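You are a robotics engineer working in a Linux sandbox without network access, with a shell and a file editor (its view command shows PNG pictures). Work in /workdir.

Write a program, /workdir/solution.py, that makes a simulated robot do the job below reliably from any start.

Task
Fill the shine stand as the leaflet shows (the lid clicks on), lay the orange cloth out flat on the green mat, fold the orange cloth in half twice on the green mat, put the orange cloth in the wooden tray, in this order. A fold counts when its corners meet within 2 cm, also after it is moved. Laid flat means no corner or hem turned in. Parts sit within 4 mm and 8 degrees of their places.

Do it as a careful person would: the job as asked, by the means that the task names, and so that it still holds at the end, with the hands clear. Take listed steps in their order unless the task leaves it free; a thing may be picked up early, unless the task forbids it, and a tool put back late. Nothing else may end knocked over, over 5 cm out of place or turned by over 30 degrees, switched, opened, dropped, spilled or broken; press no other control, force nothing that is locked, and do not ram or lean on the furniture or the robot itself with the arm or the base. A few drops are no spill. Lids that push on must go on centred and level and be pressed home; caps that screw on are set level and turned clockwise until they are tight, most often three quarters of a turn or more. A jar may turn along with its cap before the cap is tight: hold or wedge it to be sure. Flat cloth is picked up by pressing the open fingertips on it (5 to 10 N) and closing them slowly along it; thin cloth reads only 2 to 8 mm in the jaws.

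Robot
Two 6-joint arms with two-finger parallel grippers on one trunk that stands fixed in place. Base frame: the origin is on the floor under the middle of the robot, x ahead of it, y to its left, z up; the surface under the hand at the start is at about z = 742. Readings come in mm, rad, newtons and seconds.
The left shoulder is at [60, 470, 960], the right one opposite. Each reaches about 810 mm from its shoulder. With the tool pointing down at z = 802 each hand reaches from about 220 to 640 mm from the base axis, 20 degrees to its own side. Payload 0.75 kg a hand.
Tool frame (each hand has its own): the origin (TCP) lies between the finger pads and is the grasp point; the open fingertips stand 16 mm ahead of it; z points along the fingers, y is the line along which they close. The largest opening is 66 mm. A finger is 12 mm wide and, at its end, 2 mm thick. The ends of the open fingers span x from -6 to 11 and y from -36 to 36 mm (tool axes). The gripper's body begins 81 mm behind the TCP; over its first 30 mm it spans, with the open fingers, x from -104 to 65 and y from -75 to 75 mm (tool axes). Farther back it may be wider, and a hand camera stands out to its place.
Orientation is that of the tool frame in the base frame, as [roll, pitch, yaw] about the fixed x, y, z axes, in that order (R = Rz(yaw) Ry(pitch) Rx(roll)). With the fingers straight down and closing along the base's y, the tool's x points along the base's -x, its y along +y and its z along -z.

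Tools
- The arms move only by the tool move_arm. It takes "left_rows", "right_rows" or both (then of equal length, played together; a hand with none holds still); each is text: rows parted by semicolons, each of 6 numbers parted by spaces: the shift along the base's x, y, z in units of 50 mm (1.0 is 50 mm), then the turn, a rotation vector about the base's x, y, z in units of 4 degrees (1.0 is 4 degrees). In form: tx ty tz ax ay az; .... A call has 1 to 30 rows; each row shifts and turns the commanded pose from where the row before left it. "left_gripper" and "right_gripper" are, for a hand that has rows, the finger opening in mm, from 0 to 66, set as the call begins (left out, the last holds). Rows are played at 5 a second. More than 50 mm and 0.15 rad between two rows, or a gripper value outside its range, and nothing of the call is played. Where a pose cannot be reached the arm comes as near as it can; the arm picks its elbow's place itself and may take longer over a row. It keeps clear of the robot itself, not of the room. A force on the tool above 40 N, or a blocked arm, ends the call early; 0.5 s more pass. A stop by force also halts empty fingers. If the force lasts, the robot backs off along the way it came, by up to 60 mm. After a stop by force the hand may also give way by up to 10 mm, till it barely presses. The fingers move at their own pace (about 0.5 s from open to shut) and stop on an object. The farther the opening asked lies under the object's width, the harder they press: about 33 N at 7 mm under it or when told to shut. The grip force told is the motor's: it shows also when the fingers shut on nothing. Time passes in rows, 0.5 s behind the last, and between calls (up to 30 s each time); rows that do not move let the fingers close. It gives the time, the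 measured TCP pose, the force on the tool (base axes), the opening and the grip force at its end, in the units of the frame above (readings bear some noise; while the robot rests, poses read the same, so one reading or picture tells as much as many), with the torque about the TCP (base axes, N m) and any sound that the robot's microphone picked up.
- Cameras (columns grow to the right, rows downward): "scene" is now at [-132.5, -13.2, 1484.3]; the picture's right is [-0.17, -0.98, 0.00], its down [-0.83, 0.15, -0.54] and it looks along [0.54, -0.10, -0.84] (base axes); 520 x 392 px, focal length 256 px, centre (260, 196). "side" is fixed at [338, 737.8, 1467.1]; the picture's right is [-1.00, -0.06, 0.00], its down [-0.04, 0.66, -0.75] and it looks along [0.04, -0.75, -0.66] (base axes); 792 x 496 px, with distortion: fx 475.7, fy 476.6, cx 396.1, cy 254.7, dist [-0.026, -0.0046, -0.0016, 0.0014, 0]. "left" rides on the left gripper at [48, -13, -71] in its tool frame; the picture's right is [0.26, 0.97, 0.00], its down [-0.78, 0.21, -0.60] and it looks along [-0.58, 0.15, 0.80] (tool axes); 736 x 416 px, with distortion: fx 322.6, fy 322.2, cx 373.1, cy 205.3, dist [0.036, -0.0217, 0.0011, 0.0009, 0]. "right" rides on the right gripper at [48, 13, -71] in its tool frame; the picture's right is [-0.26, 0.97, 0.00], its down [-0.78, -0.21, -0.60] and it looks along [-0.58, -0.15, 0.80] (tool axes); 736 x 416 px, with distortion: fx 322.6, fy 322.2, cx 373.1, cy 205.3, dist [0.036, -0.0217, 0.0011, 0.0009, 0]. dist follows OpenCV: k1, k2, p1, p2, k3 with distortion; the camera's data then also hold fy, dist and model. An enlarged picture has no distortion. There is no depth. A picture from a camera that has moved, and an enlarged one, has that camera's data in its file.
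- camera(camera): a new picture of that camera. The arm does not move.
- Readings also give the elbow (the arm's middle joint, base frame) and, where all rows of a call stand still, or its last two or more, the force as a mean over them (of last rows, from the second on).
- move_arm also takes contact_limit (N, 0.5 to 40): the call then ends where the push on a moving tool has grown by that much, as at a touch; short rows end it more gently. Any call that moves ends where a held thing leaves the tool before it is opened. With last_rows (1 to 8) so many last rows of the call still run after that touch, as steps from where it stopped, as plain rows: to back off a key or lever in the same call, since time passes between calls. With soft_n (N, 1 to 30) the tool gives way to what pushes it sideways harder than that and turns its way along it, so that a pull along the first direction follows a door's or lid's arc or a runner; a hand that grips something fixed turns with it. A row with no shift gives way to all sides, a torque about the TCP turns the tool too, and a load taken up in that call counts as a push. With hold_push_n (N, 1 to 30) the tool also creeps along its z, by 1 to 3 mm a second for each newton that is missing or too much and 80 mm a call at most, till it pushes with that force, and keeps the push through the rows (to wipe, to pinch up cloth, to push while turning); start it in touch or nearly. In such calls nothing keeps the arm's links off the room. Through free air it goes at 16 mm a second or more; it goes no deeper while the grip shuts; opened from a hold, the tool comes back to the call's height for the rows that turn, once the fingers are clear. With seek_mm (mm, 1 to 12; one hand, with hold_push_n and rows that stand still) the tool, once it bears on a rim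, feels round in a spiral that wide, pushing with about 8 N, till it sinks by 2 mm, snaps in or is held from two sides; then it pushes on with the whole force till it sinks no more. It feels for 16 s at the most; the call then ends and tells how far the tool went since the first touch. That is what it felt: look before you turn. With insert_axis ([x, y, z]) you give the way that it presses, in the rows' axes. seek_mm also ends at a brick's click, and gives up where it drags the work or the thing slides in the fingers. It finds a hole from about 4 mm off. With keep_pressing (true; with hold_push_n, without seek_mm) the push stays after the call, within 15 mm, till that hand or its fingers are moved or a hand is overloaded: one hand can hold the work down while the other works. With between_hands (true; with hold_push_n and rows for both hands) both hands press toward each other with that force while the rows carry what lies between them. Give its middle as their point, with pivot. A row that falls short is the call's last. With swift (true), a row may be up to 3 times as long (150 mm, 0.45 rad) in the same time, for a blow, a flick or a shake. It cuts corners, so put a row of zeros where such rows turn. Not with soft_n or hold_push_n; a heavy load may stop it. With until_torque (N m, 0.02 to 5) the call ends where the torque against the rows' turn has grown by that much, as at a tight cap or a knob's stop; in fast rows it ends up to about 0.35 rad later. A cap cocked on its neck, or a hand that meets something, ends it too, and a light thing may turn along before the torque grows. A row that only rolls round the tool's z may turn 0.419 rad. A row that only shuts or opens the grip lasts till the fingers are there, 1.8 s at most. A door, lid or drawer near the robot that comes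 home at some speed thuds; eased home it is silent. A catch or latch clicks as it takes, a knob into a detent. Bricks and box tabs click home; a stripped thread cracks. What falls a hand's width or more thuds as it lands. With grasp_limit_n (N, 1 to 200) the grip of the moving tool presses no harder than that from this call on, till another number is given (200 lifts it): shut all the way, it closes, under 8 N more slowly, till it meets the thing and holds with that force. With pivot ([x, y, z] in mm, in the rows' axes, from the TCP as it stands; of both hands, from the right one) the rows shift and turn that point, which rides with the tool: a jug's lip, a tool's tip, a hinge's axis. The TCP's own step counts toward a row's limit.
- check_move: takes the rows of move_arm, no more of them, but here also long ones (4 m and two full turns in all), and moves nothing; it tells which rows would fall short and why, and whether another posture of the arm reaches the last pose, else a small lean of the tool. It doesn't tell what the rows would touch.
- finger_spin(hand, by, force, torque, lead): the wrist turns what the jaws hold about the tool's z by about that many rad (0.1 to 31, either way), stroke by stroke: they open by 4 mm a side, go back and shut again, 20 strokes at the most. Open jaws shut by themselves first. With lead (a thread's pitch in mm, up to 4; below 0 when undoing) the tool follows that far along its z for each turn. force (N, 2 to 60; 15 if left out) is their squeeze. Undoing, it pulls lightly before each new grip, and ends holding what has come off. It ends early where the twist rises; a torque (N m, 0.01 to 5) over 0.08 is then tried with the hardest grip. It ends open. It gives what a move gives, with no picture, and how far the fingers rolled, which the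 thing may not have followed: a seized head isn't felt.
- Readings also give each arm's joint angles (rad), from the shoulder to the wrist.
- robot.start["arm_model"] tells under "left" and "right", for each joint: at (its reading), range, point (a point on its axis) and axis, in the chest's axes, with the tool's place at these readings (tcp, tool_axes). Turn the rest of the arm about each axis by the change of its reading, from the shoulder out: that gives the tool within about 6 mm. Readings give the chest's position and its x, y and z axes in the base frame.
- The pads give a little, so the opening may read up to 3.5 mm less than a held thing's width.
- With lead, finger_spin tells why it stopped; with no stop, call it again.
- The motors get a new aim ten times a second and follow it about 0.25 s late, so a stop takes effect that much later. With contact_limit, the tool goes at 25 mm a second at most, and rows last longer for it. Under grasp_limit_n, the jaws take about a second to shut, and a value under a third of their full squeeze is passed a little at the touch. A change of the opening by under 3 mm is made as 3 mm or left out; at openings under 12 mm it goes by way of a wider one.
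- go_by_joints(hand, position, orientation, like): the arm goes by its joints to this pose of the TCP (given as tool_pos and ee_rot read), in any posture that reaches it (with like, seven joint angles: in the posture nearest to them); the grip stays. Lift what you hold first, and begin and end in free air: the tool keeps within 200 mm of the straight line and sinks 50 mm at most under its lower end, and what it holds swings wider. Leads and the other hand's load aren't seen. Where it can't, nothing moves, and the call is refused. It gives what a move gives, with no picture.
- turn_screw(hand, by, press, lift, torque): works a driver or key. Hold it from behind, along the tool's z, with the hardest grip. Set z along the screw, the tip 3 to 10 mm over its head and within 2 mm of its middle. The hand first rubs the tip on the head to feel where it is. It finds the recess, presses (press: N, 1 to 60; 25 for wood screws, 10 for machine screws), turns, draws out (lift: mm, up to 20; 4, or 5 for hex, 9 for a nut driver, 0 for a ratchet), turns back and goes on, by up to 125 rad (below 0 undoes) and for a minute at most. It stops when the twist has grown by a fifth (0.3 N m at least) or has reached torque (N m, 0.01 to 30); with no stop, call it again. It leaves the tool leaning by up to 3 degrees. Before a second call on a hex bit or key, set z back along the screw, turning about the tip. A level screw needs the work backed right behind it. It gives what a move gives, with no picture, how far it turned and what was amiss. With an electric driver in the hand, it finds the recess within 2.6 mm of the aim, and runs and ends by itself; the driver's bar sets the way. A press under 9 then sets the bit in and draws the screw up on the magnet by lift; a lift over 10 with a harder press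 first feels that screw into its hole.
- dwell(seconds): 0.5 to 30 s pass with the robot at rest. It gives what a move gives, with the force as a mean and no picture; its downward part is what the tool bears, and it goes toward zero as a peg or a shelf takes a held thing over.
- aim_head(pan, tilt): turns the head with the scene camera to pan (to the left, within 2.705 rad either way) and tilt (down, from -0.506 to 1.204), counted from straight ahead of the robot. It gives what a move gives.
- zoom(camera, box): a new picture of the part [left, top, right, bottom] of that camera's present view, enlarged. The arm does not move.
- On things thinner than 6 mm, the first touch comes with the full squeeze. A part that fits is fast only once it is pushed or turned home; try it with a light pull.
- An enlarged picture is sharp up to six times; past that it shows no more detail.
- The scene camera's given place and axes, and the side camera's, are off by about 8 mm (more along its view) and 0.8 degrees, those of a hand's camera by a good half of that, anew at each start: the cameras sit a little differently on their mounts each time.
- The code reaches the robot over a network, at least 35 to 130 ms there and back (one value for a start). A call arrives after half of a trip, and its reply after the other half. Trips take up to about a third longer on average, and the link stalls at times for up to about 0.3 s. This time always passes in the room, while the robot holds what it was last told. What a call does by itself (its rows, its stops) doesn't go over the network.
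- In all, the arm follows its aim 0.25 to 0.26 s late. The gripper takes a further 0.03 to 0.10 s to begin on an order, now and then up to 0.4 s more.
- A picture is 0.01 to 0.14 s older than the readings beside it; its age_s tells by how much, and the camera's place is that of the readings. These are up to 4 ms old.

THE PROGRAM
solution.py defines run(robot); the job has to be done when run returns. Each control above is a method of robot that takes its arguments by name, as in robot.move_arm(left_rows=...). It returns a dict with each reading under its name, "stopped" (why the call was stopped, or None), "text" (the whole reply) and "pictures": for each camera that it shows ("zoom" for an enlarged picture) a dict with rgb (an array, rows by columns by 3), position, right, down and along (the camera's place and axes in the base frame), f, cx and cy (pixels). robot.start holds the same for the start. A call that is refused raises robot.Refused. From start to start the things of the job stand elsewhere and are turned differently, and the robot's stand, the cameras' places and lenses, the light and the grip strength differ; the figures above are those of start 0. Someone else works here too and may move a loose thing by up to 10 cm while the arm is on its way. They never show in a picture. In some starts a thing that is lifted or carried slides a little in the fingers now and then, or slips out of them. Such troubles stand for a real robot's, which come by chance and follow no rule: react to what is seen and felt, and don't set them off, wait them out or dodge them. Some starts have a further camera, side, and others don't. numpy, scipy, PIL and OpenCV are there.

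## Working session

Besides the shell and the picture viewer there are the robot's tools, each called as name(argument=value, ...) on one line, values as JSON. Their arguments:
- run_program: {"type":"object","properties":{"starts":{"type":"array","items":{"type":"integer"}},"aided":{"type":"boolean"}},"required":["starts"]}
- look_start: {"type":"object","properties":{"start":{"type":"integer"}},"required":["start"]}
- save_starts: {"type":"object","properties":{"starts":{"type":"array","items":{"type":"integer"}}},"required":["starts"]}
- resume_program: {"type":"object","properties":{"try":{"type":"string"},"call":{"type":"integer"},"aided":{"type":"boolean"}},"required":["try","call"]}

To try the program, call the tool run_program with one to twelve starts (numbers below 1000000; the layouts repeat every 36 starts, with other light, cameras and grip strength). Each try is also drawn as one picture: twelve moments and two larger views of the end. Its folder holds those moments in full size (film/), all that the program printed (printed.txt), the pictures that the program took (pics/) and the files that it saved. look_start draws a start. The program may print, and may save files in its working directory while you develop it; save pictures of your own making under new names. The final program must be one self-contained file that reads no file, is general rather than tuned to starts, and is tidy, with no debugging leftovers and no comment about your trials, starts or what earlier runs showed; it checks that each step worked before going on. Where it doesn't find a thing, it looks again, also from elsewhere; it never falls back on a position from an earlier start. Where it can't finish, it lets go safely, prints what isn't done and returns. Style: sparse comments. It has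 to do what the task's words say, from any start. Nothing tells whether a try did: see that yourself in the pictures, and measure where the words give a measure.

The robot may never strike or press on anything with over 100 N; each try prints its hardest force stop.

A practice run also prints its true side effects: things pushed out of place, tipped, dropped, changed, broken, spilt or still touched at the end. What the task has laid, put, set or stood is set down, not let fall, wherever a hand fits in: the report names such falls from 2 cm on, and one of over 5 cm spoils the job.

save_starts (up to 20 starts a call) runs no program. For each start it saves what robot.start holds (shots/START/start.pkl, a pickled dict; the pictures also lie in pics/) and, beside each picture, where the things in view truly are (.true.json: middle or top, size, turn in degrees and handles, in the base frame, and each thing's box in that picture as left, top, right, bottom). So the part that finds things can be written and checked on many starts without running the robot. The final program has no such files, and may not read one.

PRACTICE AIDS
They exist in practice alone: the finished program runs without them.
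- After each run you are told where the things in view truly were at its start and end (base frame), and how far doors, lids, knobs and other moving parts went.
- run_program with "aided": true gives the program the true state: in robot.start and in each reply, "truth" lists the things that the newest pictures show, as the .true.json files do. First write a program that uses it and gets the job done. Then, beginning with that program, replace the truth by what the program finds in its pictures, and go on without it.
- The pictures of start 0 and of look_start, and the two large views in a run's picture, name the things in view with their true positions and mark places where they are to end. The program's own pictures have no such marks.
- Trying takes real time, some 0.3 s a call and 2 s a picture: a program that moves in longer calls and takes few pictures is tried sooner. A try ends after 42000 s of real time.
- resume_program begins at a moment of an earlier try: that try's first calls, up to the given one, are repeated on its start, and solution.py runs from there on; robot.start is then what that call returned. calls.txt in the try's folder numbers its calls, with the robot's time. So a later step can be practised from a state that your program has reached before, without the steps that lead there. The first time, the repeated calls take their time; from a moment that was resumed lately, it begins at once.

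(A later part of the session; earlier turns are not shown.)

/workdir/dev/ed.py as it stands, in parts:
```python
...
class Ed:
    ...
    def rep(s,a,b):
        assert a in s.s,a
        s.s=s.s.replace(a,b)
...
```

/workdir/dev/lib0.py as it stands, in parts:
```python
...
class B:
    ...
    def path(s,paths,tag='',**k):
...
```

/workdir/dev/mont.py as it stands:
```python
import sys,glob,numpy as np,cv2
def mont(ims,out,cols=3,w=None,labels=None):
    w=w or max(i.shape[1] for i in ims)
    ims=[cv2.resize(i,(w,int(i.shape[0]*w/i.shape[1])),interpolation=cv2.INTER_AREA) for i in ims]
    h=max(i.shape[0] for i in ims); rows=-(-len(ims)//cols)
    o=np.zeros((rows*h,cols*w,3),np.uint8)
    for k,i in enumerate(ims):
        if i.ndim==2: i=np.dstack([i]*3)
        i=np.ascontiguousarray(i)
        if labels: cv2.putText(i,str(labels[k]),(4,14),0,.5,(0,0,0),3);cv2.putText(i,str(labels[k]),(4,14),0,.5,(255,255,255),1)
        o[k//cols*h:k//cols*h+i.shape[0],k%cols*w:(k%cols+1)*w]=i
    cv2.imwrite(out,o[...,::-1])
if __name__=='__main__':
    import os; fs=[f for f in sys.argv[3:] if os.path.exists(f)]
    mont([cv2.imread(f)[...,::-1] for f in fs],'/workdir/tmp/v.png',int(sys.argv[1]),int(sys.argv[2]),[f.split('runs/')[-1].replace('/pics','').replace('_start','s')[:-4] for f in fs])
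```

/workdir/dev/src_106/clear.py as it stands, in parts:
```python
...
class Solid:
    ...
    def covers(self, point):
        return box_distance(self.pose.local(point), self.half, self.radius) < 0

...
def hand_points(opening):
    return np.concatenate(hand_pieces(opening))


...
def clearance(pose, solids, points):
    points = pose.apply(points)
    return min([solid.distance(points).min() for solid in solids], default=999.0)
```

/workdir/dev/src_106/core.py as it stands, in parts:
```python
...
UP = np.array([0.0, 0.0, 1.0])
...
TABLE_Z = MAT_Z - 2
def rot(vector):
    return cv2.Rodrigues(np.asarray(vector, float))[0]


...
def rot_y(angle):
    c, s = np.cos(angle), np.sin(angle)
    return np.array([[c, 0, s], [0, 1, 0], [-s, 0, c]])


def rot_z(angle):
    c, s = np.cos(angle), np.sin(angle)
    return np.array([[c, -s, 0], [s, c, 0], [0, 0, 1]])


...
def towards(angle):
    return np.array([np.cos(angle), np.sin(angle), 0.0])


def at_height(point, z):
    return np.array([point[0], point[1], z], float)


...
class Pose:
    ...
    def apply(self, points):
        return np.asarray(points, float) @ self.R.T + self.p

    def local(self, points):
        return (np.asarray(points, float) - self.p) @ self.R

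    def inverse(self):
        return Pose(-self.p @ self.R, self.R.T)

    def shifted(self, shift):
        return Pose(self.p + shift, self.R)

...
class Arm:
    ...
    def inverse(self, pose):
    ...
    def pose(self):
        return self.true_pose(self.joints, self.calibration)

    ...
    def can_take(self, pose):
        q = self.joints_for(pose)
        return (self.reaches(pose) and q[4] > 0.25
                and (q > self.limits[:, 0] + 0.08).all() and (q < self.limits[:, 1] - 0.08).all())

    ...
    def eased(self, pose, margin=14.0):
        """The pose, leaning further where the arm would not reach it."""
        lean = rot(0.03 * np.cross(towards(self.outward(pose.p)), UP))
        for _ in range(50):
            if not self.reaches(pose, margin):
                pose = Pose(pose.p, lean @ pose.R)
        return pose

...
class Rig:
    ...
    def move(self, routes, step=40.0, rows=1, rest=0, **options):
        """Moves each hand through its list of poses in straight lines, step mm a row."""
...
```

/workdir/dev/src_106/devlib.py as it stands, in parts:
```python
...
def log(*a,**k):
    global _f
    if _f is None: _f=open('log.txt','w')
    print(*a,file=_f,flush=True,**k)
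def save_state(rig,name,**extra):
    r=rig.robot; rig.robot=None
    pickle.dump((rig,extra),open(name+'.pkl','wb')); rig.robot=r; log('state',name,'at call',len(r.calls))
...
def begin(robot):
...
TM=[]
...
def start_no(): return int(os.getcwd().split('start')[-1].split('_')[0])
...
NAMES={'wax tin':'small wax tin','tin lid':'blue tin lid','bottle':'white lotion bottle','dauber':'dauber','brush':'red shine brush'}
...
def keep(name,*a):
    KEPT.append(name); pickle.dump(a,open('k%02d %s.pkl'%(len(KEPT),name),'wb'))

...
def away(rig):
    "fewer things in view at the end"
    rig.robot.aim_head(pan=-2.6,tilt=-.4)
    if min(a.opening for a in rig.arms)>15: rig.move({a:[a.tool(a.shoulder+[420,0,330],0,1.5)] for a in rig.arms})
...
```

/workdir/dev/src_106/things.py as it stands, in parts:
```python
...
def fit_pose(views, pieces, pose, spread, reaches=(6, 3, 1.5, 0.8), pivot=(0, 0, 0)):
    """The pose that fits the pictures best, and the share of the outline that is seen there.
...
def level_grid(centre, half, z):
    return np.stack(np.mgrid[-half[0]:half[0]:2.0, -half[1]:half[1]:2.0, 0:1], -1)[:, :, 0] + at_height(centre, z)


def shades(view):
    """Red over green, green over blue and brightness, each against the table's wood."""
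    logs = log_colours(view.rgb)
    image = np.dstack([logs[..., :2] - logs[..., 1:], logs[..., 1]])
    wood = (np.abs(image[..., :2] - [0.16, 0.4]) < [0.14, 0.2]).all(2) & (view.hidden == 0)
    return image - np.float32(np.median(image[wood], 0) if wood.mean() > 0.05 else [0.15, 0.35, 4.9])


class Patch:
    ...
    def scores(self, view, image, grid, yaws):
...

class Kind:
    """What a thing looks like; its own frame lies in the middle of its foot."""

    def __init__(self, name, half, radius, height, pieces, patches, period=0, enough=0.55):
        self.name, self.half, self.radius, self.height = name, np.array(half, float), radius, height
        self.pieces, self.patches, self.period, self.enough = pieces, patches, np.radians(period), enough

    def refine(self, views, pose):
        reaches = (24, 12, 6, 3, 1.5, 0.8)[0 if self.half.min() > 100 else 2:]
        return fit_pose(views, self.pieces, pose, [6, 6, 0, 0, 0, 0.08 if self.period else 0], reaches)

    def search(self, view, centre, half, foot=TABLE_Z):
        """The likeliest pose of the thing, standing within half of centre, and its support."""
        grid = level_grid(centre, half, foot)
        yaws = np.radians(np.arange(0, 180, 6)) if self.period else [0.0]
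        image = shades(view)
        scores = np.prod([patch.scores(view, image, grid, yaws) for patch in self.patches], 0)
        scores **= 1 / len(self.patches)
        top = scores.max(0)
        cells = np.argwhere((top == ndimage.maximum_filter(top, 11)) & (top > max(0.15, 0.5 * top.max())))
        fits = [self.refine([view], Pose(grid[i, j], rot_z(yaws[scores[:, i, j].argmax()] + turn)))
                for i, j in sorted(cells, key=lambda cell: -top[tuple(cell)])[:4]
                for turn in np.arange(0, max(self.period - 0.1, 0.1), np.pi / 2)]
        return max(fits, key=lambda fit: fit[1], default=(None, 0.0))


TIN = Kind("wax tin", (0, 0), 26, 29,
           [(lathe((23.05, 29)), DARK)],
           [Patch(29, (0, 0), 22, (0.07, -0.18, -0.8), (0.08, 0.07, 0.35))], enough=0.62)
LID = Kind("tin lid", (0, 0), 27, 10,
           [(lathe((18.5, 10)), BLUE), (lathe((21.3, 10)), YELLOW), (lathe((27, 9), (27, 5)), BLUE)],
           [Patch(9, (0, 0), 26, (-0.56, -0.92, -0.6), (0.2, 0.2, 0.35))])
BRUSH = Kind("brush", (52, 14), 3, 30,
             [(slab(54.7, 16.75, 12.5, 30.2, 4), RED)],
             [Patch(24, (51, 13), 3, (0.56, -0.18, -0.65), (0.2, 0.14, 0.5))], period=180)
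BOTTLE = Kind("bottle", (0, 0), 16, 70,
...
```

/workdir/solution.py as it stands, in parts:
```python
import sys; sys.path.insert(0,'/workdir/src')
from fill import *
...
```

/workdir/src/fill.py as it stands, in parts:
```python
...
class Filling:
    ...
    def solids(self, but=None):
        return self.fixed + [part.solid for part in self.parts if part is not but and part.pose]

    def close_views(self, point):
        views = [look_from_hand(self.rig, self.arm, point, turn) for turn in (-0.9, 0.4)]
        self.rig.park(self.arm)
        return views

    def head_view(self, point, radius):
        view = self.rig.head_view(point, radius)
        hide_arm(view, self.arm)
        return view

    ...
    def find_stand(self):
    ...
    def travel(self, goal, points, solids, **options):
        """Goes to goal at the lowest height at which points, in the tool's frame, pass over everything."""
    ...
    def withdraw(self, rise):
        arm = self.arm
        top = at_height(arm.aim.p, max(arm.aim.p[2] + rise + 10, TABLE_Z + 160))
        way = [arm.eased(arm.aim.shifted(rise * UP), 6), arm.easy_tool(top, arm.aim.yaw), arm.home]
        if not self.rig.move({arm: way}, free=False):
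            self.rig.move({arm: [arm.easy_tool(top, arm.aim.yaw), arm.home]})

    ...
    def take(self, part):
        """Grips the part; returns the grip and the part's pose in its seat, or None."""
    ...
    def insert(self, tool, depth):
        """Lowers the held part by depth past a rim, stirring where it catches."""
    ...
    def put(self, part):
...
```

View /workdir/tmp/v.png

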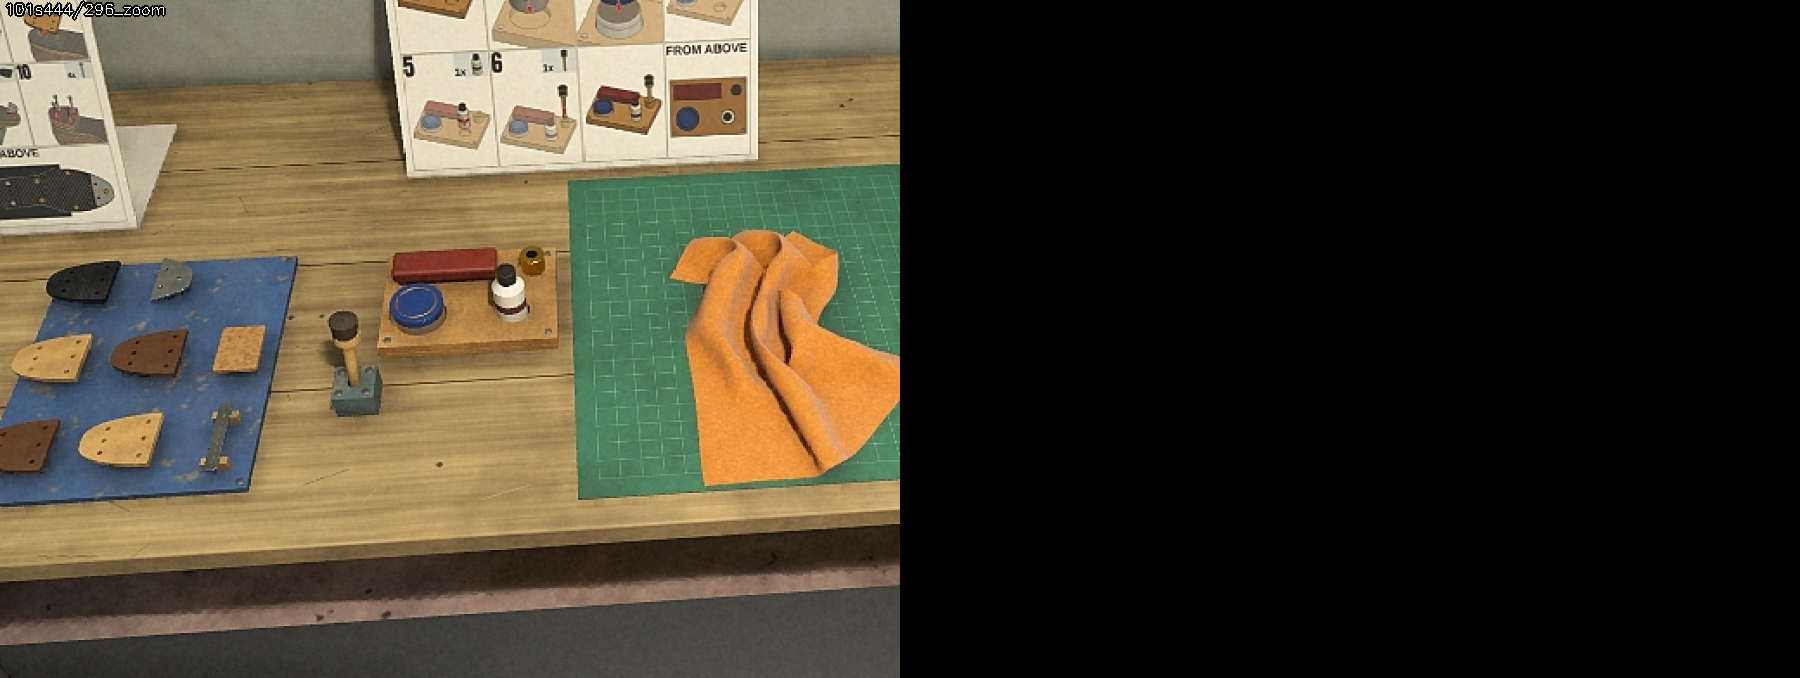

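```bash
cd /workdir && cp dev/solution_106.py solution.py; for s in 0 1 2 3 4 5 6 7 8 12; do echo "== $s"; sed -n '/in hand\|dropped/,$p' runs/110_start$s/log.txt | grep -v "^lean 0\|^plan\|  down" | cut -c1-150; done; python3 dev/mont.py 5 380 $(for s in 0 1 2 3 4 5 6 7 8 12; do echo runs/110_start$s/v_dropped.png; done)
```

```text
== 0
dropped TRUE -3.0 -3.0 0.0 t6
PUT 0 False
    dauber 0.55
  near 0.32 [ 1.   0.1 -0.5] TRUE 1.7 3.5 0.5 t6
PUT 1 False
    dauber 0.54
  near 0.3 [ 0.8  0.  -0.7] TRUE 1.9 3.5 0.7 t6
  askew 0.7 [ 5.9  8.5 -0.2  5.1 -3.1  0. ] TRUE -0.3 -0.2 0.5 t6
  shut 39 l 0.6 -0.2 -0.1 F0 1 4 o22.6
  in hand 0.83 [ 0.4 -0.1 -0.5] [-0.4 -1.1  0.1] TRUE -0.7 -0.3 -0.1 t1
  placed 1.0 [-0.   0.5 -1. ] [-0.5 -0.   0. ] TRUE -0.3 -0.4 0.0 t1
PUT 2 True
== 1
dropped TRUE 2.7 2.9 0.0 t7
PUT 0 False
    dauber 0.68
  near 0.37 [-1.5  1.1 -0.1] TRUE -2.7 -4.1 0.1 t7
PUT 1 False
    dauber 0.7
  near 0.38 [-1.3  1.1 -0.5] TRUE -2.9 -4.1 0.5 t7
  askew 0.71 [-8.8 -7.6 -0.1 -5.   4.8  0. ] TRUE 0.2 -0.1 0.5 t7
  shut 37 l 0.2 -0.3 -0.1 F1 0 6 o22.3
  in hand 0.87 [-0.5  0.6  1. ] [-0.2 -0.5  0. ] TRUE -0.0 0.1 0.8 t0
  placed 1.0 [ 0.2 -0.   0. ] [ 0.   0.2 -0. ] TRUE 0.2 0.1 0.0 t0
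PUT 2 True
== 2
dropped TRUE 2.6 2.7 0.0 t7
PUT 0 False
    dauber 0.61
  near 0.38 [-1.   1.1 -0.9] TRUE -3.2 -3.7 0.9 t7
PUT 1 False
    dauber 0.64
  near 0.35 [-1.   1.3 -1.1] TRUE -3.2 -4.0 1.1 t7
  askew 0.73 [-8.8 -7.  -0.2 -4.9  4.7  0. ] TRUE 0.3 -0.3 0.6 t7
  shut 37 l 0.5 -0.5 0.5 F0 0 5 o22.6
  in hand 0.9 [-0.5  0.3  1.2] [-0.3 -1.1  0. ] TRUE -0.7 -0.7 1.3 t0
  placed 0.99 [ 0.6 -0.3 -0.6] [ 0.3  0.6 -0. ] TRUE 1.1 -1.2 0.0 t0
PUT 2 True
== 3
dropped TRUE -14.0 0.2 14.0 t17
PUT 0 False
    dauber 0.32
  leaning 24.0 0.94 [  3.   -0.5  17.1  -0.8 -17.5  -0.7] TRUE -1.0 -0.1 -0.6 t17
  near 1.0 [0.1 0.3 0.1] TRUE -1.1 -0.4 -0.7 t17
  shut 40 l -0.0 -0.4 -0.4 F1 1 4 o22.8
  in hand 0.8 [ 0.2 -0.1  3.3] [-0.1 -3.   0. ] TRUE -0.2 -0.2 -0.1 t2
  placed 1.0 [-0.2 -0.1 -0.4] [ 0.1 -0.2  0. ] TRUE -0.5 0.2 0.0 t0
PUT 1 True
== 4
  in hand 0.93 [-0.5  0.4  0.3] [ 0.6  0.5 -0. ] TRUE -0.8 -0.3 0.2 t1
dropped TRUE -2.5 2.1 0.0 t4
PUT 0 False
    dauber 0.17
  leaning 24.0 0.26 [-2.5 -0.2  3.   2.3  6.  -0.4] TRUE 143.8 -168.4 1.4 t4
  leaning 30.0 0.98 [ 1.8 -1.5 -0.1 -2.8 -3.4  0. ] TRUE -1.1 1.0 0.3 t4
  near 1.0 [ 0.   0.5 -0.1] TRUE -1.1 0.5 0.3 t4
  shut 53 l -1.4 0.4 -1.1 F-4 3 2 o22.4
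  in hand 0.92 [-0.3  0.1  0.7] [ 0.1  2.3 -0. ] TRUE -0.4 -0.0 0.8 t2
  placed 0.99 [ 0.4  0.4 -0.5] [-0.4  0.4  0. ] TRUE -0.5 0.1 0.0 t1
PUT 1 True
== 5
  in hand 0.86 [ 0.8  0.1 -0.7] [ 0.  -0.9 -0. ] TRUE -0.2 -0.5 -1.0 t1
dropped TRUE -6.4 -42.9 -41.0 t96
PUT 0 False
    dauber 0.0
  leaning 24.0 0.19 [  0.8  -3.1  14.2 -16.   -3.8   0.3] TRUE 148.8 -224.9 -48.9 t96
  leaning 30.0 0.15 [ 3.1 -2.3 -5.3  1.5 -5.9  0.4] TRUE -4.1 -39.2 -35.4 t96
    dauber 0.0
  leaning 24.0 0.19 [-1.6  4.2 -1.7 10.1  7.5  0.6] TRUE 140.6 -208.3 -34.0 t96
  leaning 30.0 0.19 [  4.5   2.5 -10.8   9.4  -2.3   0.7] TRUE -8.9 -36.7 -29.4 t96
    dauber 0.0
  leaning 24.0 0.21 [  0.3  -4.8   3.4 -16.6  -1.3   0.1] TRUE 146.9 -223.7 -38.2 t96
  leaning 30.0 0.23 [  1.2  -2.6  31.6 -10.  -14.   -0.8] TRUE 5.1 -49.5 -70.2 t96
    dauber 0.0
  leaning 24.0 0.18 [-1.3  4.1  9.2 17.1  6.3  0.5] TRUE 141.5 -201.7 -43.5 t96
  leaning 30.0 0.24 [ 10.5  -4.9  63.3 -19.6 -13.1   1.5] TRUE -4.9 -55.6 -99.9 t96
    dauber 0.0
  leaning 24.0 0.25 [  5.6   3.7 -17.1   6.9  -8.2   0.1] TRUE 148.1 -210.6 -19.0 t96
  leaning 30.0 0.24 [  2.4  12.2 -29.8  24.2   3.7   1.1] TRUE -12.4 -33.4 -6.4 t96
    dauber 0.0
  leaning 24.0 0.24 [  6.    4.3 -21.2   8.6  -8.    0.3] TRUE 147.3 -209.7 -14.7 t96
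  leaning 30.0 0.18 [ -1.8   7.7 -15.9  14.8   3.4   0. ] TRUE -7.8 -37.0 -23.2 t96
TROUBLE the dauber was not found
== 6
  in hand 0.9 [-0.2  0.2  0.2] [-0.1 -1.  -0. ] TRUE -0.3 -0.1 0.5 t1
TEXT sing 27 left q4 1.31 span 632 [('drop', 11), ('insert', 17)]
TEXT sing 28 left q4 1.82 span 632 [('drop', 12), ('insert', 17)]
TEXT sing 30 left q4 1.53 span 623 [('put', 353), ('run', 23)]
STOPPED 33 stopped in row 13 (left hand): the arm was blocked; the commanded pose is now the measured one
TEXT 35 left hand out of reach, approached as far as the arm can: row 1 (row 1: joint 3, 5 at its end (1 is at the shoulder); short by 29.0 mm and 0.0
dropped TRUE -0.8 0.0 0.0 t0
PUT 0 False
    dauber 0.0
STOPPED 39 stopped in row 14 (left hand): the arm was blocked; the commanded pose is now the measured one
TEXT 42 left hand out of reach, approached as far as the arm can: row 1 (row 1: joint 3, 5 at its end (1 is at the shoulder); short by 21.0 mm and 0.1
STOPPED 45 stopped in row 10 (left hand): the arm was blocked; the commanded pose is now the measured one
  leaning 24.0 0.0 [0. 0. 0. 0. 0. 0.] TRUE 150.4 -170.5 4.0 t0
TEXT sing 46 left q4 1.54 span 598 [('look_from_hand', 147), ('close_views', 55)]
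TEXT 47 left hand out of reach, approached as far as the arm can: row 1 (row 1: joint 3, 5 at its end (1 is at the shoulder); short by 21.0 mm and 0.1
STOPPED 50 stopped in row 11 (left hand): the arm was blocked; the commanded pose is now the measured one
  leaning 30.0 1.0 [-2.1 -0.5 -4.8 -1.   4.  -0. ] TRUE -2.4 -0.4 5.0 t0
  near 0.86 [-4.4 -1.3  3.5] TRUE 2.0 0.9 1.5 t0
PUT 1 False
    dauber 0.0
  leaning 24.0 0.16 [-2.   1.   5.3  2.3  5.2  0. ] TRUE 147.5 -169.4 -1.1 t0
  leaning 30.0 0.99 [-1.4 -2.4 -0.5 -1.5  0.8  0. ] TRUE -0.1 1.1 0.6 t0
  near 0.94 [ 0.1 -0.1 -0.4] TRUE -0.2 1.2 0.9 t0
  shut 74 l -0.8 1.4 -4.4 F-2 1 1 o22.7
  in hand 0.88 [ 0.1  0.3 -0.2] [-0.7 -0.7  0. ] TRUE -0.7 0.4 0.4 t1
  placed 0.72 [-1.   0.   2.4] [-0. -1. -0.] TRUE 0.2 1.0 0.0 t1
PUT 2 True
== 7
  in hand 0.92 [ 1.5  0.  -1.6] [ 0.4 -0.4 -0. ] TRUE -0.2 -0.5 0.8 t1
dropped TRUE -0.2 1.8 0.0 t3
PUT 0 False
    dauber 0.12
  leaning 24.0 0.19 [ 1.4  0.6 25.1 12.3 -6.8 -0.5] TRUE 158.7 -155.6 -19.5 t3
  leaning 30.0 0.97 [ 2.8 -0.7 -1.1 -2.9 -1.4 -0.2] TRUE -1.7 -0.2 1.2 t3
  near 1.0 [ 0.2 -0.3 -0.7] TRUE -2.0 0.0 2.0 t3
  shut 53 l 0.6 -0.4 -1.0 F3 -2 5 o22.6
  in hand 0.92 [-3.1  0.1  6.4] [-0.4  0.6  0. ] TRUE -0.8 -0.1 0.2 t1
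  placed 0.97 [ 0.6  0.1 -0.9] [-0.1  0.6  0. ] TRUE -0.2 -0.2 0.0 t0
PUT 1 True
== 8
dropped TRUE 10.0 -9.9 12.0 t18
PUT 0 False
    dauber 0.32
  leaning 24.0 0.98 [-2.4  2.5 15.4 13.  13.5 -0.3] TRUE 0.1 -0.5 -0.6 t18
  near 0.83 [-0.5  0.5  0.5] TRUE 0.7 -1.0 -1.1 t18
  shut 38 l 0.4 0.7 -0.8 F0 -1 4 o22.7
  in hand 0.96 [0.4 0.3 0.4] [ 0.4 -6.8 -0.1] TRUE 0.2 -0.3 0.2 t5
  in hand 0.96 [ 0.2  0.  -0.2] [ 0.1  0.4 -0. ] TRUE -0.5 -0.6 0.7 t1
  placed 0.96 [ 0.4  0.  -0.6] [-0.   0.5  0. ] TRUE -0.2 0.1 0.0 t1
PUT 1 True
== 12
  in hand 0.94 [ 1.5 -0.5 -2.7] [ 0.3 -0.8 -0.2] TRUE 0.2 0.0 -0.4 t1
dropped TRUE -0.1 -2.0 0.0 t4
PUT 0 False
    dauber 0.0
  leaning 24.0 0.17 [-3.6  0.1  6.8  0.1  8.7  0. ] TRUE 145.8 -173.7 -2.2 t4
  leaning 30.0 1.0 [ 0.1  2.1  0.   4.1 -0.2  0. ] TRUE -0.0 -0.3 0.1 t4
  near 0.83 [0.4 0.1 0.2] TRUE -0.4 -0.5 -0.0 t4
  shut 51 l -0.1 0.8 -1.0 F-3 2 3 o22.7
  in hand 0.99 [ 2.3 -0.4 -2.7] [-0.2 -3.   0.5] TRUE 1.2 -1.2 -1.9 t2
  placed 0.96 [-0.2 -0.2 -0.7] [ 0.3 -0.2 -0. ] TRUE -1.1 0.0 0.0 t0
PUT 1 True
```

View /workdir/tmp/v.png

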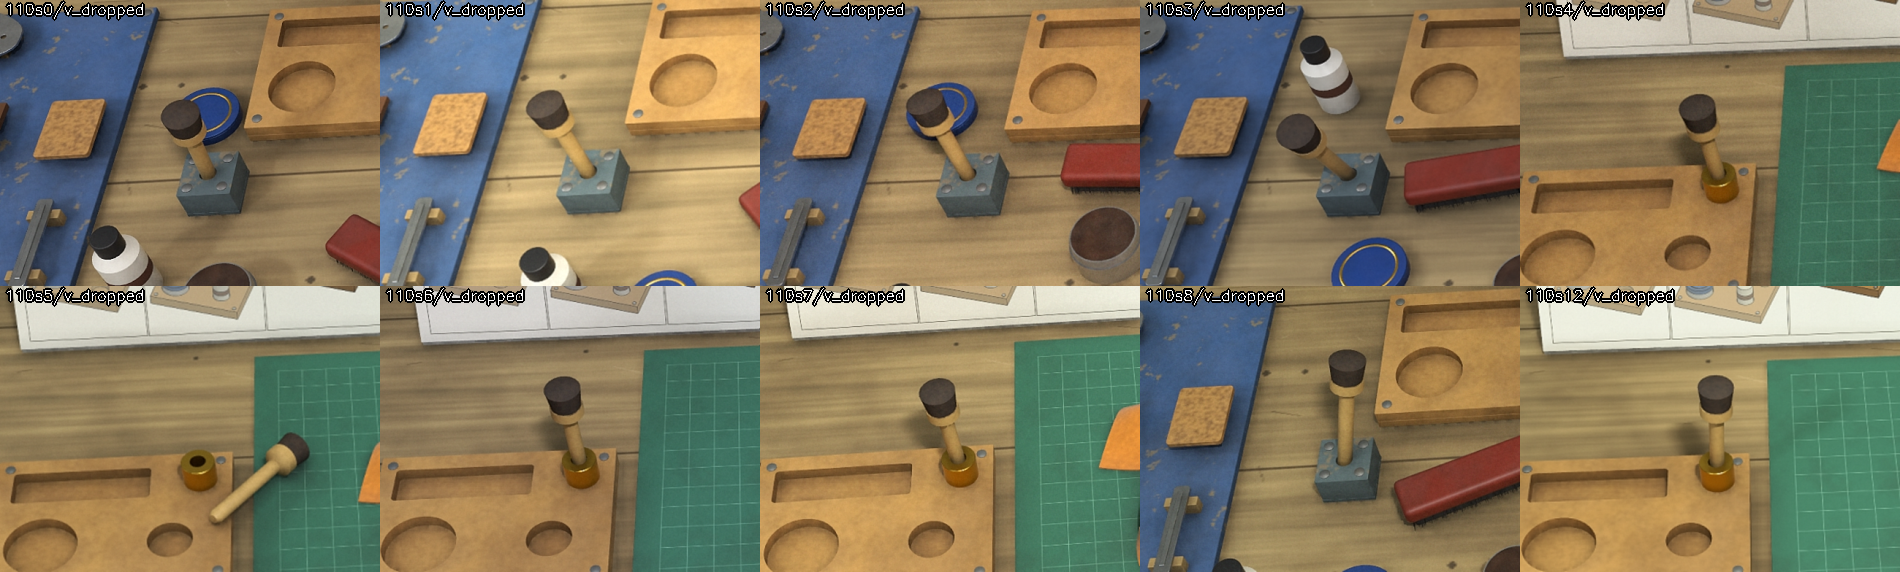

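```bash
cd /workdir && grep -h STOPPED runs/*/log.txt | sed 's/STOPPED [0-9]* //; s/row [0-9]*/row N/; s/[0-9.]* N/x N/' | cut -c1-120 | sort | uniq -c | sort -rn | head; echo; for f in $(grep -l "STOPPED.*\(left the\|slipped\|no longer\|lost\)" runs/*/log.txt); do echo "== $f"; grep -B2 -A0 "STOPPED.*\(left the\|slipped\|no longer\|lost\)" $f | cut -c1-130; done | head -150; grep -l "plan dauber" runs/*/log.txt | wc -l
```

```text
     24 stopped in rowx N (left hand): the held thing left the tool; the commanded pose is now the measured one
     16 stopped in rowx N (left hand): the arm was blocked; the commanded pose is now the measured one
     13 stopped in rowx N (right hand): the held thing left the tool; the commanded pose is now the measured one
      3 stopped in rowx N (right hand): the force on the tool passed its limit at 52 N (the readings are from after the stop); t
      3 stopped in rowx N (right hand): the force on the tool passed its limit at 40 N (the readings are from after the stop); t
      3 stopped in rowx N (right hand): the arm was blocked; the commanded pose is now the measured one
      3 stopped in rowx N (left hand): the arm was blocked (arm near the other arm); the commanded pose is now the measured one
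      2 stopped in rowx N (right hand): the force on the tool passed its limit at 50 N (the readings are from after the stop); t
      2 stopped in rowx N (right hand): the force on the tool passed its limit at 46 N (the readings are from after the stop); t
      2 stopped in rowx N (right hand): the force on the tool passed its limit at 45 N (the readings are from after the stop); t

== runs/008_start1/log.txt
press 36 ('l', [4.6, 4.8, 0.6], 'F', [1.2, 8.1, 14.3], 'o', 29.9) ('r', [7.4, -3.2, 3.1], 'F', [0.5, -8.5, 13.4], 'o', 29.9)
closed 37 ('l', [3.9, 4.7, 0.5], 'F', [1.0, 5.3, 15.6], 'o', 4.0) ('r', [6.6, -3.8, 1.9], 'F', [1.2, -7.7, 12.5], 'o', 0.0)
STOPPED 38 stopped in row 3 (left hand): the held thing left the tool; the commanded pose is now the measured one
== runs/008_start6/log.txt
press 42 ('l', [1.7, 4.0, 0.1], 'F', [3.3, -1.1, 12.3], 'o', 30.0) ('r', [6.1, -3.8, 2.7], 'F', [3.1, -7.1, 11.2], 'o', 30.0)
closed 43 ('l', [1.3, 4.2, 0.2], 'F', [2.7, 0.4, 12.5], 'o', 4.1) ('r', [4.6, -5.3, 0.6], 'F', [2.8, -6.2, 10.5], 'o', 0.0)
STOPPED 44 stopped in row 3 (left hand): the held thing left the tool; the commanded pose is now the measured one
== runs/010_start14/log.txt
press 9 ('l', [-1.6, 0.8, -1.0], 'F', [-0.2, 2.0, 10.4], 'o', 35.9) ('r', [-0.4, 0.3, -0.8], 'F', [0.2, 0.1, 7.1], 'o', 35.9)
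closed 5.9s 10 ('l', [-1.7, -0.6, -0.8], 'F', [-1.9, 4.2, 10.4], 'o', 3.9) ('r', [-0.9, 0.7, -0.9], 'F', [1.2, 0.4, 11.7], 'o', 3.
STOPPED 11 stopped in row 3 (left hand): the held thing left the tool; the commanded pose is now the measured one
== runs/010_start2/log.txt
press 11 ('l', [1.3, -0.1, -0.2], 'F', [1.7, -3.1, 11.8], 'o', 36.0) ('r', [0.7, 0.9, 0.5], 'F', [2.8, 1.6, 13.1], 'o', 35.9)
closed 5.8s 12 ('l', [1.4, 0.0, -0.1], 'F', [-0.7, 0.5, 11.0], 'o', 0.0) ('r', [-1.4, 1.8, 0.6], 'F', [1.4, 1.9, 13.9], 'o', 3.4)
STOPPED 13 stopped in row 3 (left hand): the held thing left the tool; the commanded pose is now the measured one
== runs/011_start2/log.txt
press 9 ('l', [-1.4, -0.2, -0.2], 'F', [-0.7, 0.5, 9.8], 'o', 28.1) ('r', [-0.8, 1.5, 0.2], 'F', [3.2, 2.6, 12.6], 'o', 28.1)
closed 5.8s 11 ('l', [-1.1, 0.2, -0.4], 'F', [0.7, -0.4, 11.0], 'o', 9.3) ('r', [-1.9, -0.3, 0.4], 'F', [0.0, -0.4, 12.4], 'o', 3.
STOPPED 13 stopped in row 3 (right hand): the held thing left the tool; the commanded pose is now the measured one
== runs/012_start14/log.txt
state flat at call 19
closed 5.8s 25 ('l', [0.5, 1.1, -1.0], 'F', [-0.3, 2.4, 9.8], 'o', 6.5) ('r', [-3.3, -6.1, 27.0], 'F', [0.8, 0.2, 1.2], 'o', 0.0)
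STOPPED 26 stopped in row 3 (left hand): the held thing left the tool; the commanded pose is now the measured one
== runs/019_start12/log.txt
  down 62 ('l', [1.6, 0.6, 7.4], 'F', [-7.9, 3.0, 19.0], 'o', 65.4)
  shut 63 ('l', [5.7, 4.0, 7.3], 'F', [-4.2, 3.6, 20.8], 'o', 50.6)
STOPPED 64 stopped in row 2 (left hand): the held thing left the tool; the commanded pose is now the measured one
== runs/023_start6/log.txt
  down 18 l 0.4 -0.1 0.5 F0 0 2 o65.9
  shut 19 l -1.0 0.5 0.0 F0 1 6 o51.0
STOPPED 21 stopped in row 5 (left hand): the held thing left the tool; the commanded pose is now the measured one
== runs/023_start9/log.txt
  down 20 l -0.3 -0.9 -0.1 F-2 1 2 o66.0
  shut 21 l 0.5 -0.3 -0.6 F0 1 4 o51.0
STOPPED 23 stopped in row 5 (left hand): the held thing left the tool; the commanded pose is now the measured one
== runs/026_start3/log.txt
span 264.328614777051
closed 6.0s 27 l -1.0 -1.5 -0.3 F3 -3 9 o5.1 r -2.1 1.3 -1.4 F-1 0 11 o3.0
STOPPED 29 stopped in row 3 (right hand): the held thing left the tool; the commanded pose is now the measured one
== runs/042_start17/log.txt
TR before [[-154,80],[140,81],[154,81],[-147,75]]
RESULT t5.8 r x1>-0 lv0.2 o2.3>1.7 l x0>-1 lv0.0 o0.0>0.0
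STOPPED 56 stopped in row 3 (left hand): the held thing left the tool; the commanded pose is now the measured one
== runs/042_start3/log.txt
TR before [[-154,78],[139,75],[154,77],[-145,76]]
RESULT t5.8 r x1>2 lv-0.0 o3.3>3.3 l x-1>-2 lv-0.1 o7.5>7.5
STOPPED 55 stopped in row 3 (left hand): the held thing left the tool; the commanded pose is now the measured one
== runs/042_start4/log.txt
TR before [[-156,78],[139,76],[155,77],[-145,79]]
RESULT t4.7 r x0>-2 lv0.2 o6.5>6.3 l x-1>-2 lv-0.1 o0.0>0.0
STOPPED 57 stopped in row 3 (left hand): the held thing left the tool; the commanded pose is now the measured one
== runs/043_start1/log.txt
TR before [[-103,105,2],[176,7,1],[149,68,9],[-150,65,13]] span 154
RESULT t5.7 r[1,0,0] o1.4 l[1,0,0] o6.1
STOPPED 46 stopped in row 5 (right hand): the held thing left the tool; the commanded pose is now the measured one
== runs/043_start12/log.txt
TR before [[-142,81,8],[151,51,2],[139,77,11],[-159,65,9]] span 164
RESULT t5.8 r[-1,-2,0] o1.9 l[1,1,2] o0.0
STOPPED 51 stopped in row 4 (right hand): the held thing left the tool; the commanded pose is now the measured one
== runs/043_start5/log.txt
TR before [[-135,76,32],[140,57,3],[135,90,9],[-143,62,37]] span 173
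RESULT t5.7 r[1,0,-1] o4.4 l[-1,-1,-2] o1.2
STOPPED 51 stopped in row 4 (left hand): the held thing left the tool; the commanded pose is now the measured one
== runs/043_start7/log.txt
TR before [[-192,-137],[-153,152],[194,119],[158,-170]]
RESULT t5.8 r[1,1,1] o3.6 l[0,0,0] o3.0
STOPPED 33 stopped in row 4 (right hand): the held thing left the tool; the commanded pose is now the measured one
== runs/044_start1/log.txt
TR before [[153,-81,3],[-139,-84,8],[-156,-80,7],[144,-69,1]] span 156
RESULT t5.8 r[0,-1,0] o6.8 l[-1,0,0] o1.4
STOPPED 51 stopped in row 4 (left hand): the held thing left the tool; the commanded pose is now the measured one
== runs/044_start15/log.txt
TR before [[-179,-154,2],[-173,137,1],[179,141,1],[173,-153,1]] span 270
RESULT t5.8 r[-1,2,-1] o8.0 l[2,1,-1] o2.5
STOPPED 31 stopped in row 3 (right hand): the held thing left the tool; the commanded pose is now the measured one
== runs/044_start2/log.txt
TR before [[153,-78,5],[-139,-77,8],[-155,-78,9],[144,-70,2]] span 157
RESULT t5.8 r[-1,-1,1] o0.8 l[0,-2,-2] o0.0
STOPPED 52 stopped in row 4 (right hand): the held thing left the tool; the commanded pose is now the measured one
== runs/044_start3/log.txt
TR before [[-179,-155,2],[-171,135,1],[177,142,1],[171,-151,1]] span 270
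RESULT t5.8 r[-1,0,-2] o9.0 l[1,-1,-1] o5.1
STOPPED 32 stopped in row 3 (right hand): the held thing left the tool; the commanded pose is now the measured one
== runs/046_start3/log.txt
RESULT edges [-7.  -9.  -9.5]
RESULT t6.0 r[0,1,-1] o6.6 l[1,-1,-1] o0.3
STOPPED 57 stopped in row 4 (left hand): the held thing left the tool; the commanded pose is now the measured one
== runs/046_start4/log.txt
RESULT edges [-8.  -9.  -7.5]
RESULT t6.0 r[0,0,-1] o4.2 l[1,-1,-2] o4.2
STOPPED 55 stopped in row 4 (right hand): the held thing left the tool; the commanded pose is now the measured one
== runs/047_start1/log.txt
TR in [[5,15,2],[290,-16,1],[301,-8,1],[6,14,12]] tip [20,26,17] [23.4, 36.0]
TR shut [[6,21,3],[290,-16,1],[301,-8,1],[10,5,20]] tip [20,17,8] [30.2, 2.9]
STOPPED 78 stopped in row 3 (left hand): the held thing left the tool; the commanded pose is now the measured one
== runs/047_start12/log.txt
TR in [[-5,2,-2],[290,-11,1],[295,-10,2],[0,22,1]] tip [21,28,18] [22.2, 36.0]
TR shut [[-3,-2,-1],[287,-13,1],[291,-12,2],[8,29,-1]] tip [21,16,7] [30.2, 1.9]
STOPPED 84 stopped in row 3 (left hand): the held thing left the tool; the commanded pose is now the measured one
== runs/047_start15/log.txt
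TR in [[15,13,20],[285,-16,1],[295,-11,1],[19,34,33]] tip [36,27,17] [20.6, 35.9]
TR shut [[25,10,12],[285,-16,1],[295,-11,1],[11,17,2]] tip [37,17,8] [30.4, 2.7]
STOPPED 83 stopped in row 3 (left hand): the held thing left the tool; the commanded pose is now the measured one
== runs/074_start7/log.txt
still 1873 0
shut 45 l 1.8 -1.4 1.1 F3 -4 11 o2.3 r 0.5 3.6 0.6 F2 1 15 o4.0
STOPPED 46 stopped in row 3 (right hand): the held thing left the tool; the commanded pose is now the measured one
== runs/080_start85/log.txt
  near 1.0 [-2.6 -0.6  0.5] TRUE 2.7 0.7 -0.5 t0
  shut 93 l -0.9 -0.1 -2.1 F0 0 2 o33.9
STOPPED 95 stopped in row 13 (left hand): the held thing left the tool; the commanded pose is now the measured one
== runs/081_start109/log.txt
still 705 0
shut 306 l -0.4 -1.2 2.5 F0 0 14 o2.9 r 1.2 1.5 1.5 F1 1 13 o3.6
STOPPED 307 stopped in row 3 (right hand): the held thing left the tool; the commanded pose is now the measured one
== runs/081_start82/log.txt
shut 284 l -4.1 -6.5 1.6 F2 -4 13 o2.2 r 3.6 1.4 1.9 F2 1 11 o10.1
lift 285 l 0.4 -1.7 1.8 F1 -1 -3 o2.0 r -0.3 -0.7 -0.9 F0 0 -3 o9.5
STOPPED 286 stopped in row 21 (right hand): the held thing left the tool; the commanded pose is now the measured one
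== runs/081_start83/log.txt
shut 288 l -0.4 -0.9 1.0 F-1 1 15 o5.5 r -2.0 2.9 2.7 F-2 0 14 o2.3
lift 289 l 0.7 -3.0 3.8 F2 -1 -2 o4.6 r -1.5 3.1 1.1 F-1 0 -3 o2.3
STOPPED 290 stopped in row 13 (left hand): the held thing left the tool; the commanded pose is now the measured one
== runs/086_start12/log.txt
still 1189 0
shut 138 l 1.0 1.3 -0.6 F3 -2 10 o0.0 r 0.2 -0.1 -1.2 F-1 0 9 o2.9
STOPPED 139 stopped in row 3 (left hand): the held thing left the tool; the commanded pose is now the measured one
== runs/087_start16/log.txt
still 1092 10
shut 118 l -1.2 0.3 -0.9 F-1 2 7 o2.9 r -1.3 1.3 0.9 F-1 -1 11 o2.1
STOPPED 119 stopped in row 3 (right hand): the held thing left the tool; the commanded pose is now the measured one
== runs/088_start221/log.txt
  near 1.0 [ 0.6 -0.4 -1. ] TRUE -1.3 -0.1 0.5 t0
  shut 43 l -0.0 0.8 0.3 F-3 2 4 o51.0
STOPPED 45 stopped in row 5 (left hand): the held thing left the tool; the commanded pose is now the measured one
== runs/088_start225/log.txt
  near 1.0 [0.6 2.  1. ] TRUE -0.5 -2.3 -1.0 t0
  shut 95 l -0.2 0.0 0.3 F-1 0 4 o34.0
STOPPED 97 stopped in row 7 (left hand): the held thing left the tool; the commanded pose is now the measured one
== runs/101_start356/log.txt
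  near 0.97 [-2.2  1.2  1.3] TRUE 2.7 -1.5 -1.3 t0
  shut 103 l -0.2 0.8 -1.0 F0 1 1 o34.1
STOPPED 105 stopped in row 5 (left hand): the held thing left the tool; the commanded pose is now the measured one
--
  near 1.0 [ 0.2 -0.1  2. ] TRUE 0.3 -0.0 -2.0 t0
  shut 210 l -1.2 0.8 -1.0 F-1 1 2 o34.1
STOPPED 212 stopped in row 4 (left hand): the held thing left the tool; the commanded pose is now the measured one
156
```

```bash
cd /workdir && PYTHONPATH=dev python3 - <<'EOF'
from ed import Ed
with Ed('src/things.py') as e:
    e.rep('''class Kind:
''','''def best_cells(scores, count):
    cells = np.argwhere((scores == ndimage.maximum_filter(scores, 11)) & (scores > max(0.15, 0.5 * scores.max())))
    return sorted(map(tuple, cells), key=lambda cell: -scores[cell])[:count]


class Kind:
''')
    e.rep('''        top = scores.max(0)
        cells = np.argwhere((top == ndimage.maximum_filter(top, 11)) & (top > max(0.15, 0.5 * top.max())))
''','')
    e.rep('''for i, j in sorted(cells, key=lambda cell: -top[tuple(cell)])[:4]''','for i, j in best_cells(scores.max(0), 4)')
    e.rep('''        return max(fits, key=lambda fit: fit[1], default=(None, 0.0))
''','''        return max(fits, key=lambda fit: fit[1], default=(None, 0.0))

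    def search_lying(self, view, centre, half):
        """The same for a tall round thing that lies on its side, starting from its top."""
        top = self.patches[0]
        grid = level_grid(centre, half, TABLE_Z + self.radius - top.z)
        fits = [fit_pose([view], self.pieces, Pose(grid[cell] + top.z * UP, rot_z(yaw) @ rot_y(np.pi / 2))
                         @ Pose(-top.z * UP), [0, 4, 4, 0.15, 0, 0], (12, 6, 3, 1.5), top.z * UP)
                for cell in best_cells(top.scores(view, shades(view), grid, [0.0])[0], 6)
                for yaw in np.radians(np.arange(0, 360, 15))]
        return max(fits, key=lambda fit: fit[1], default=(None, 0.0))
''')
EOF
cat > dev/stub_topple.py <<'EOF'
import sys; sys.path.insert(0,'/workdir/src')
from fill import *
# Practice only: lets go of the bottle or the dauber on the way, to rehearse what follows such a slip.
def topple(f,part,seed):
    rig,arm=f.rig,f.arm; rs=np.random.RandomState(seed)
    for _ in range(4):
        taken=f.take(part)
        if taken: break
        f.withdraw(part.rise)
    grip,goal=taken; rig.move({arm:[arm.aim.shifted((36 if part is f.dauber else 12)*UP)]},step=8,free=False)
    points=np.r_[hand_points(part.width),grip.local(part.points)]; share=rs.uniform(.15,1)
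    for _ in range(200):
        p=part.pose.p+(goal.p-part.pose.p)*share; floor=TABLE_Z+(18 if f.fixed[1].covers(p) else 0)
        P=Pose(at_height(p,floor+16),rot((0.5 if part is f.bottle else .15)*towards(rs.uniform(0,6.3)))@(arm.aim@grip.inverse()).R)
        if arm.can_take(P@grip) and arm.can_take((P@grip).shifted(40*UP)) and clearance(P@grip,f.solids(part),points)>5: break
        share=np.clip(share+rs.uniform(-.06,.06),0,1)
    f.travel(P@grip,points,f.solids(part)); rig.move({arm:[arm.aim]},grip=66,rest=4,free=False)
    rig.move({arm:[arm.eased(arm.aim.shifted(part.rise*UP),6)]},step=12,rest=3,free=False); f.withdraw(20)
def run(robot):
    rig,mat=begin(robot); f=Filling(rig,mat); f.find_stand(); n=start_no(); part=f.parts[3+n%2]
    for p in f.parts[:3+n%2]: any(f.put(p) for _ in range(5))
    topple(f,part,n)
    view=f.head_view(f.middle+20*UP,330); t=rig.robot.truth[NAMES[part.kind.name]]; c=mat.apply(np.array(t['centre'])-TM[0])
    log('toppled',part.kind.name,t); cv2.imwrite('v_dropped.png',view.rgb[...,::-1])
    views=f.close_views(c); r=rig.robot; rig.robot=None; keep('toppled',view,views,f,f.parts.index(part),c,t); rig.robot=r
    save_state(rig,'toppled',mat=mat,true_mat=TM[0]); away(rig)
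EOF
cp dev/stub_topple.py solution.py
```

```text
(no output)
```

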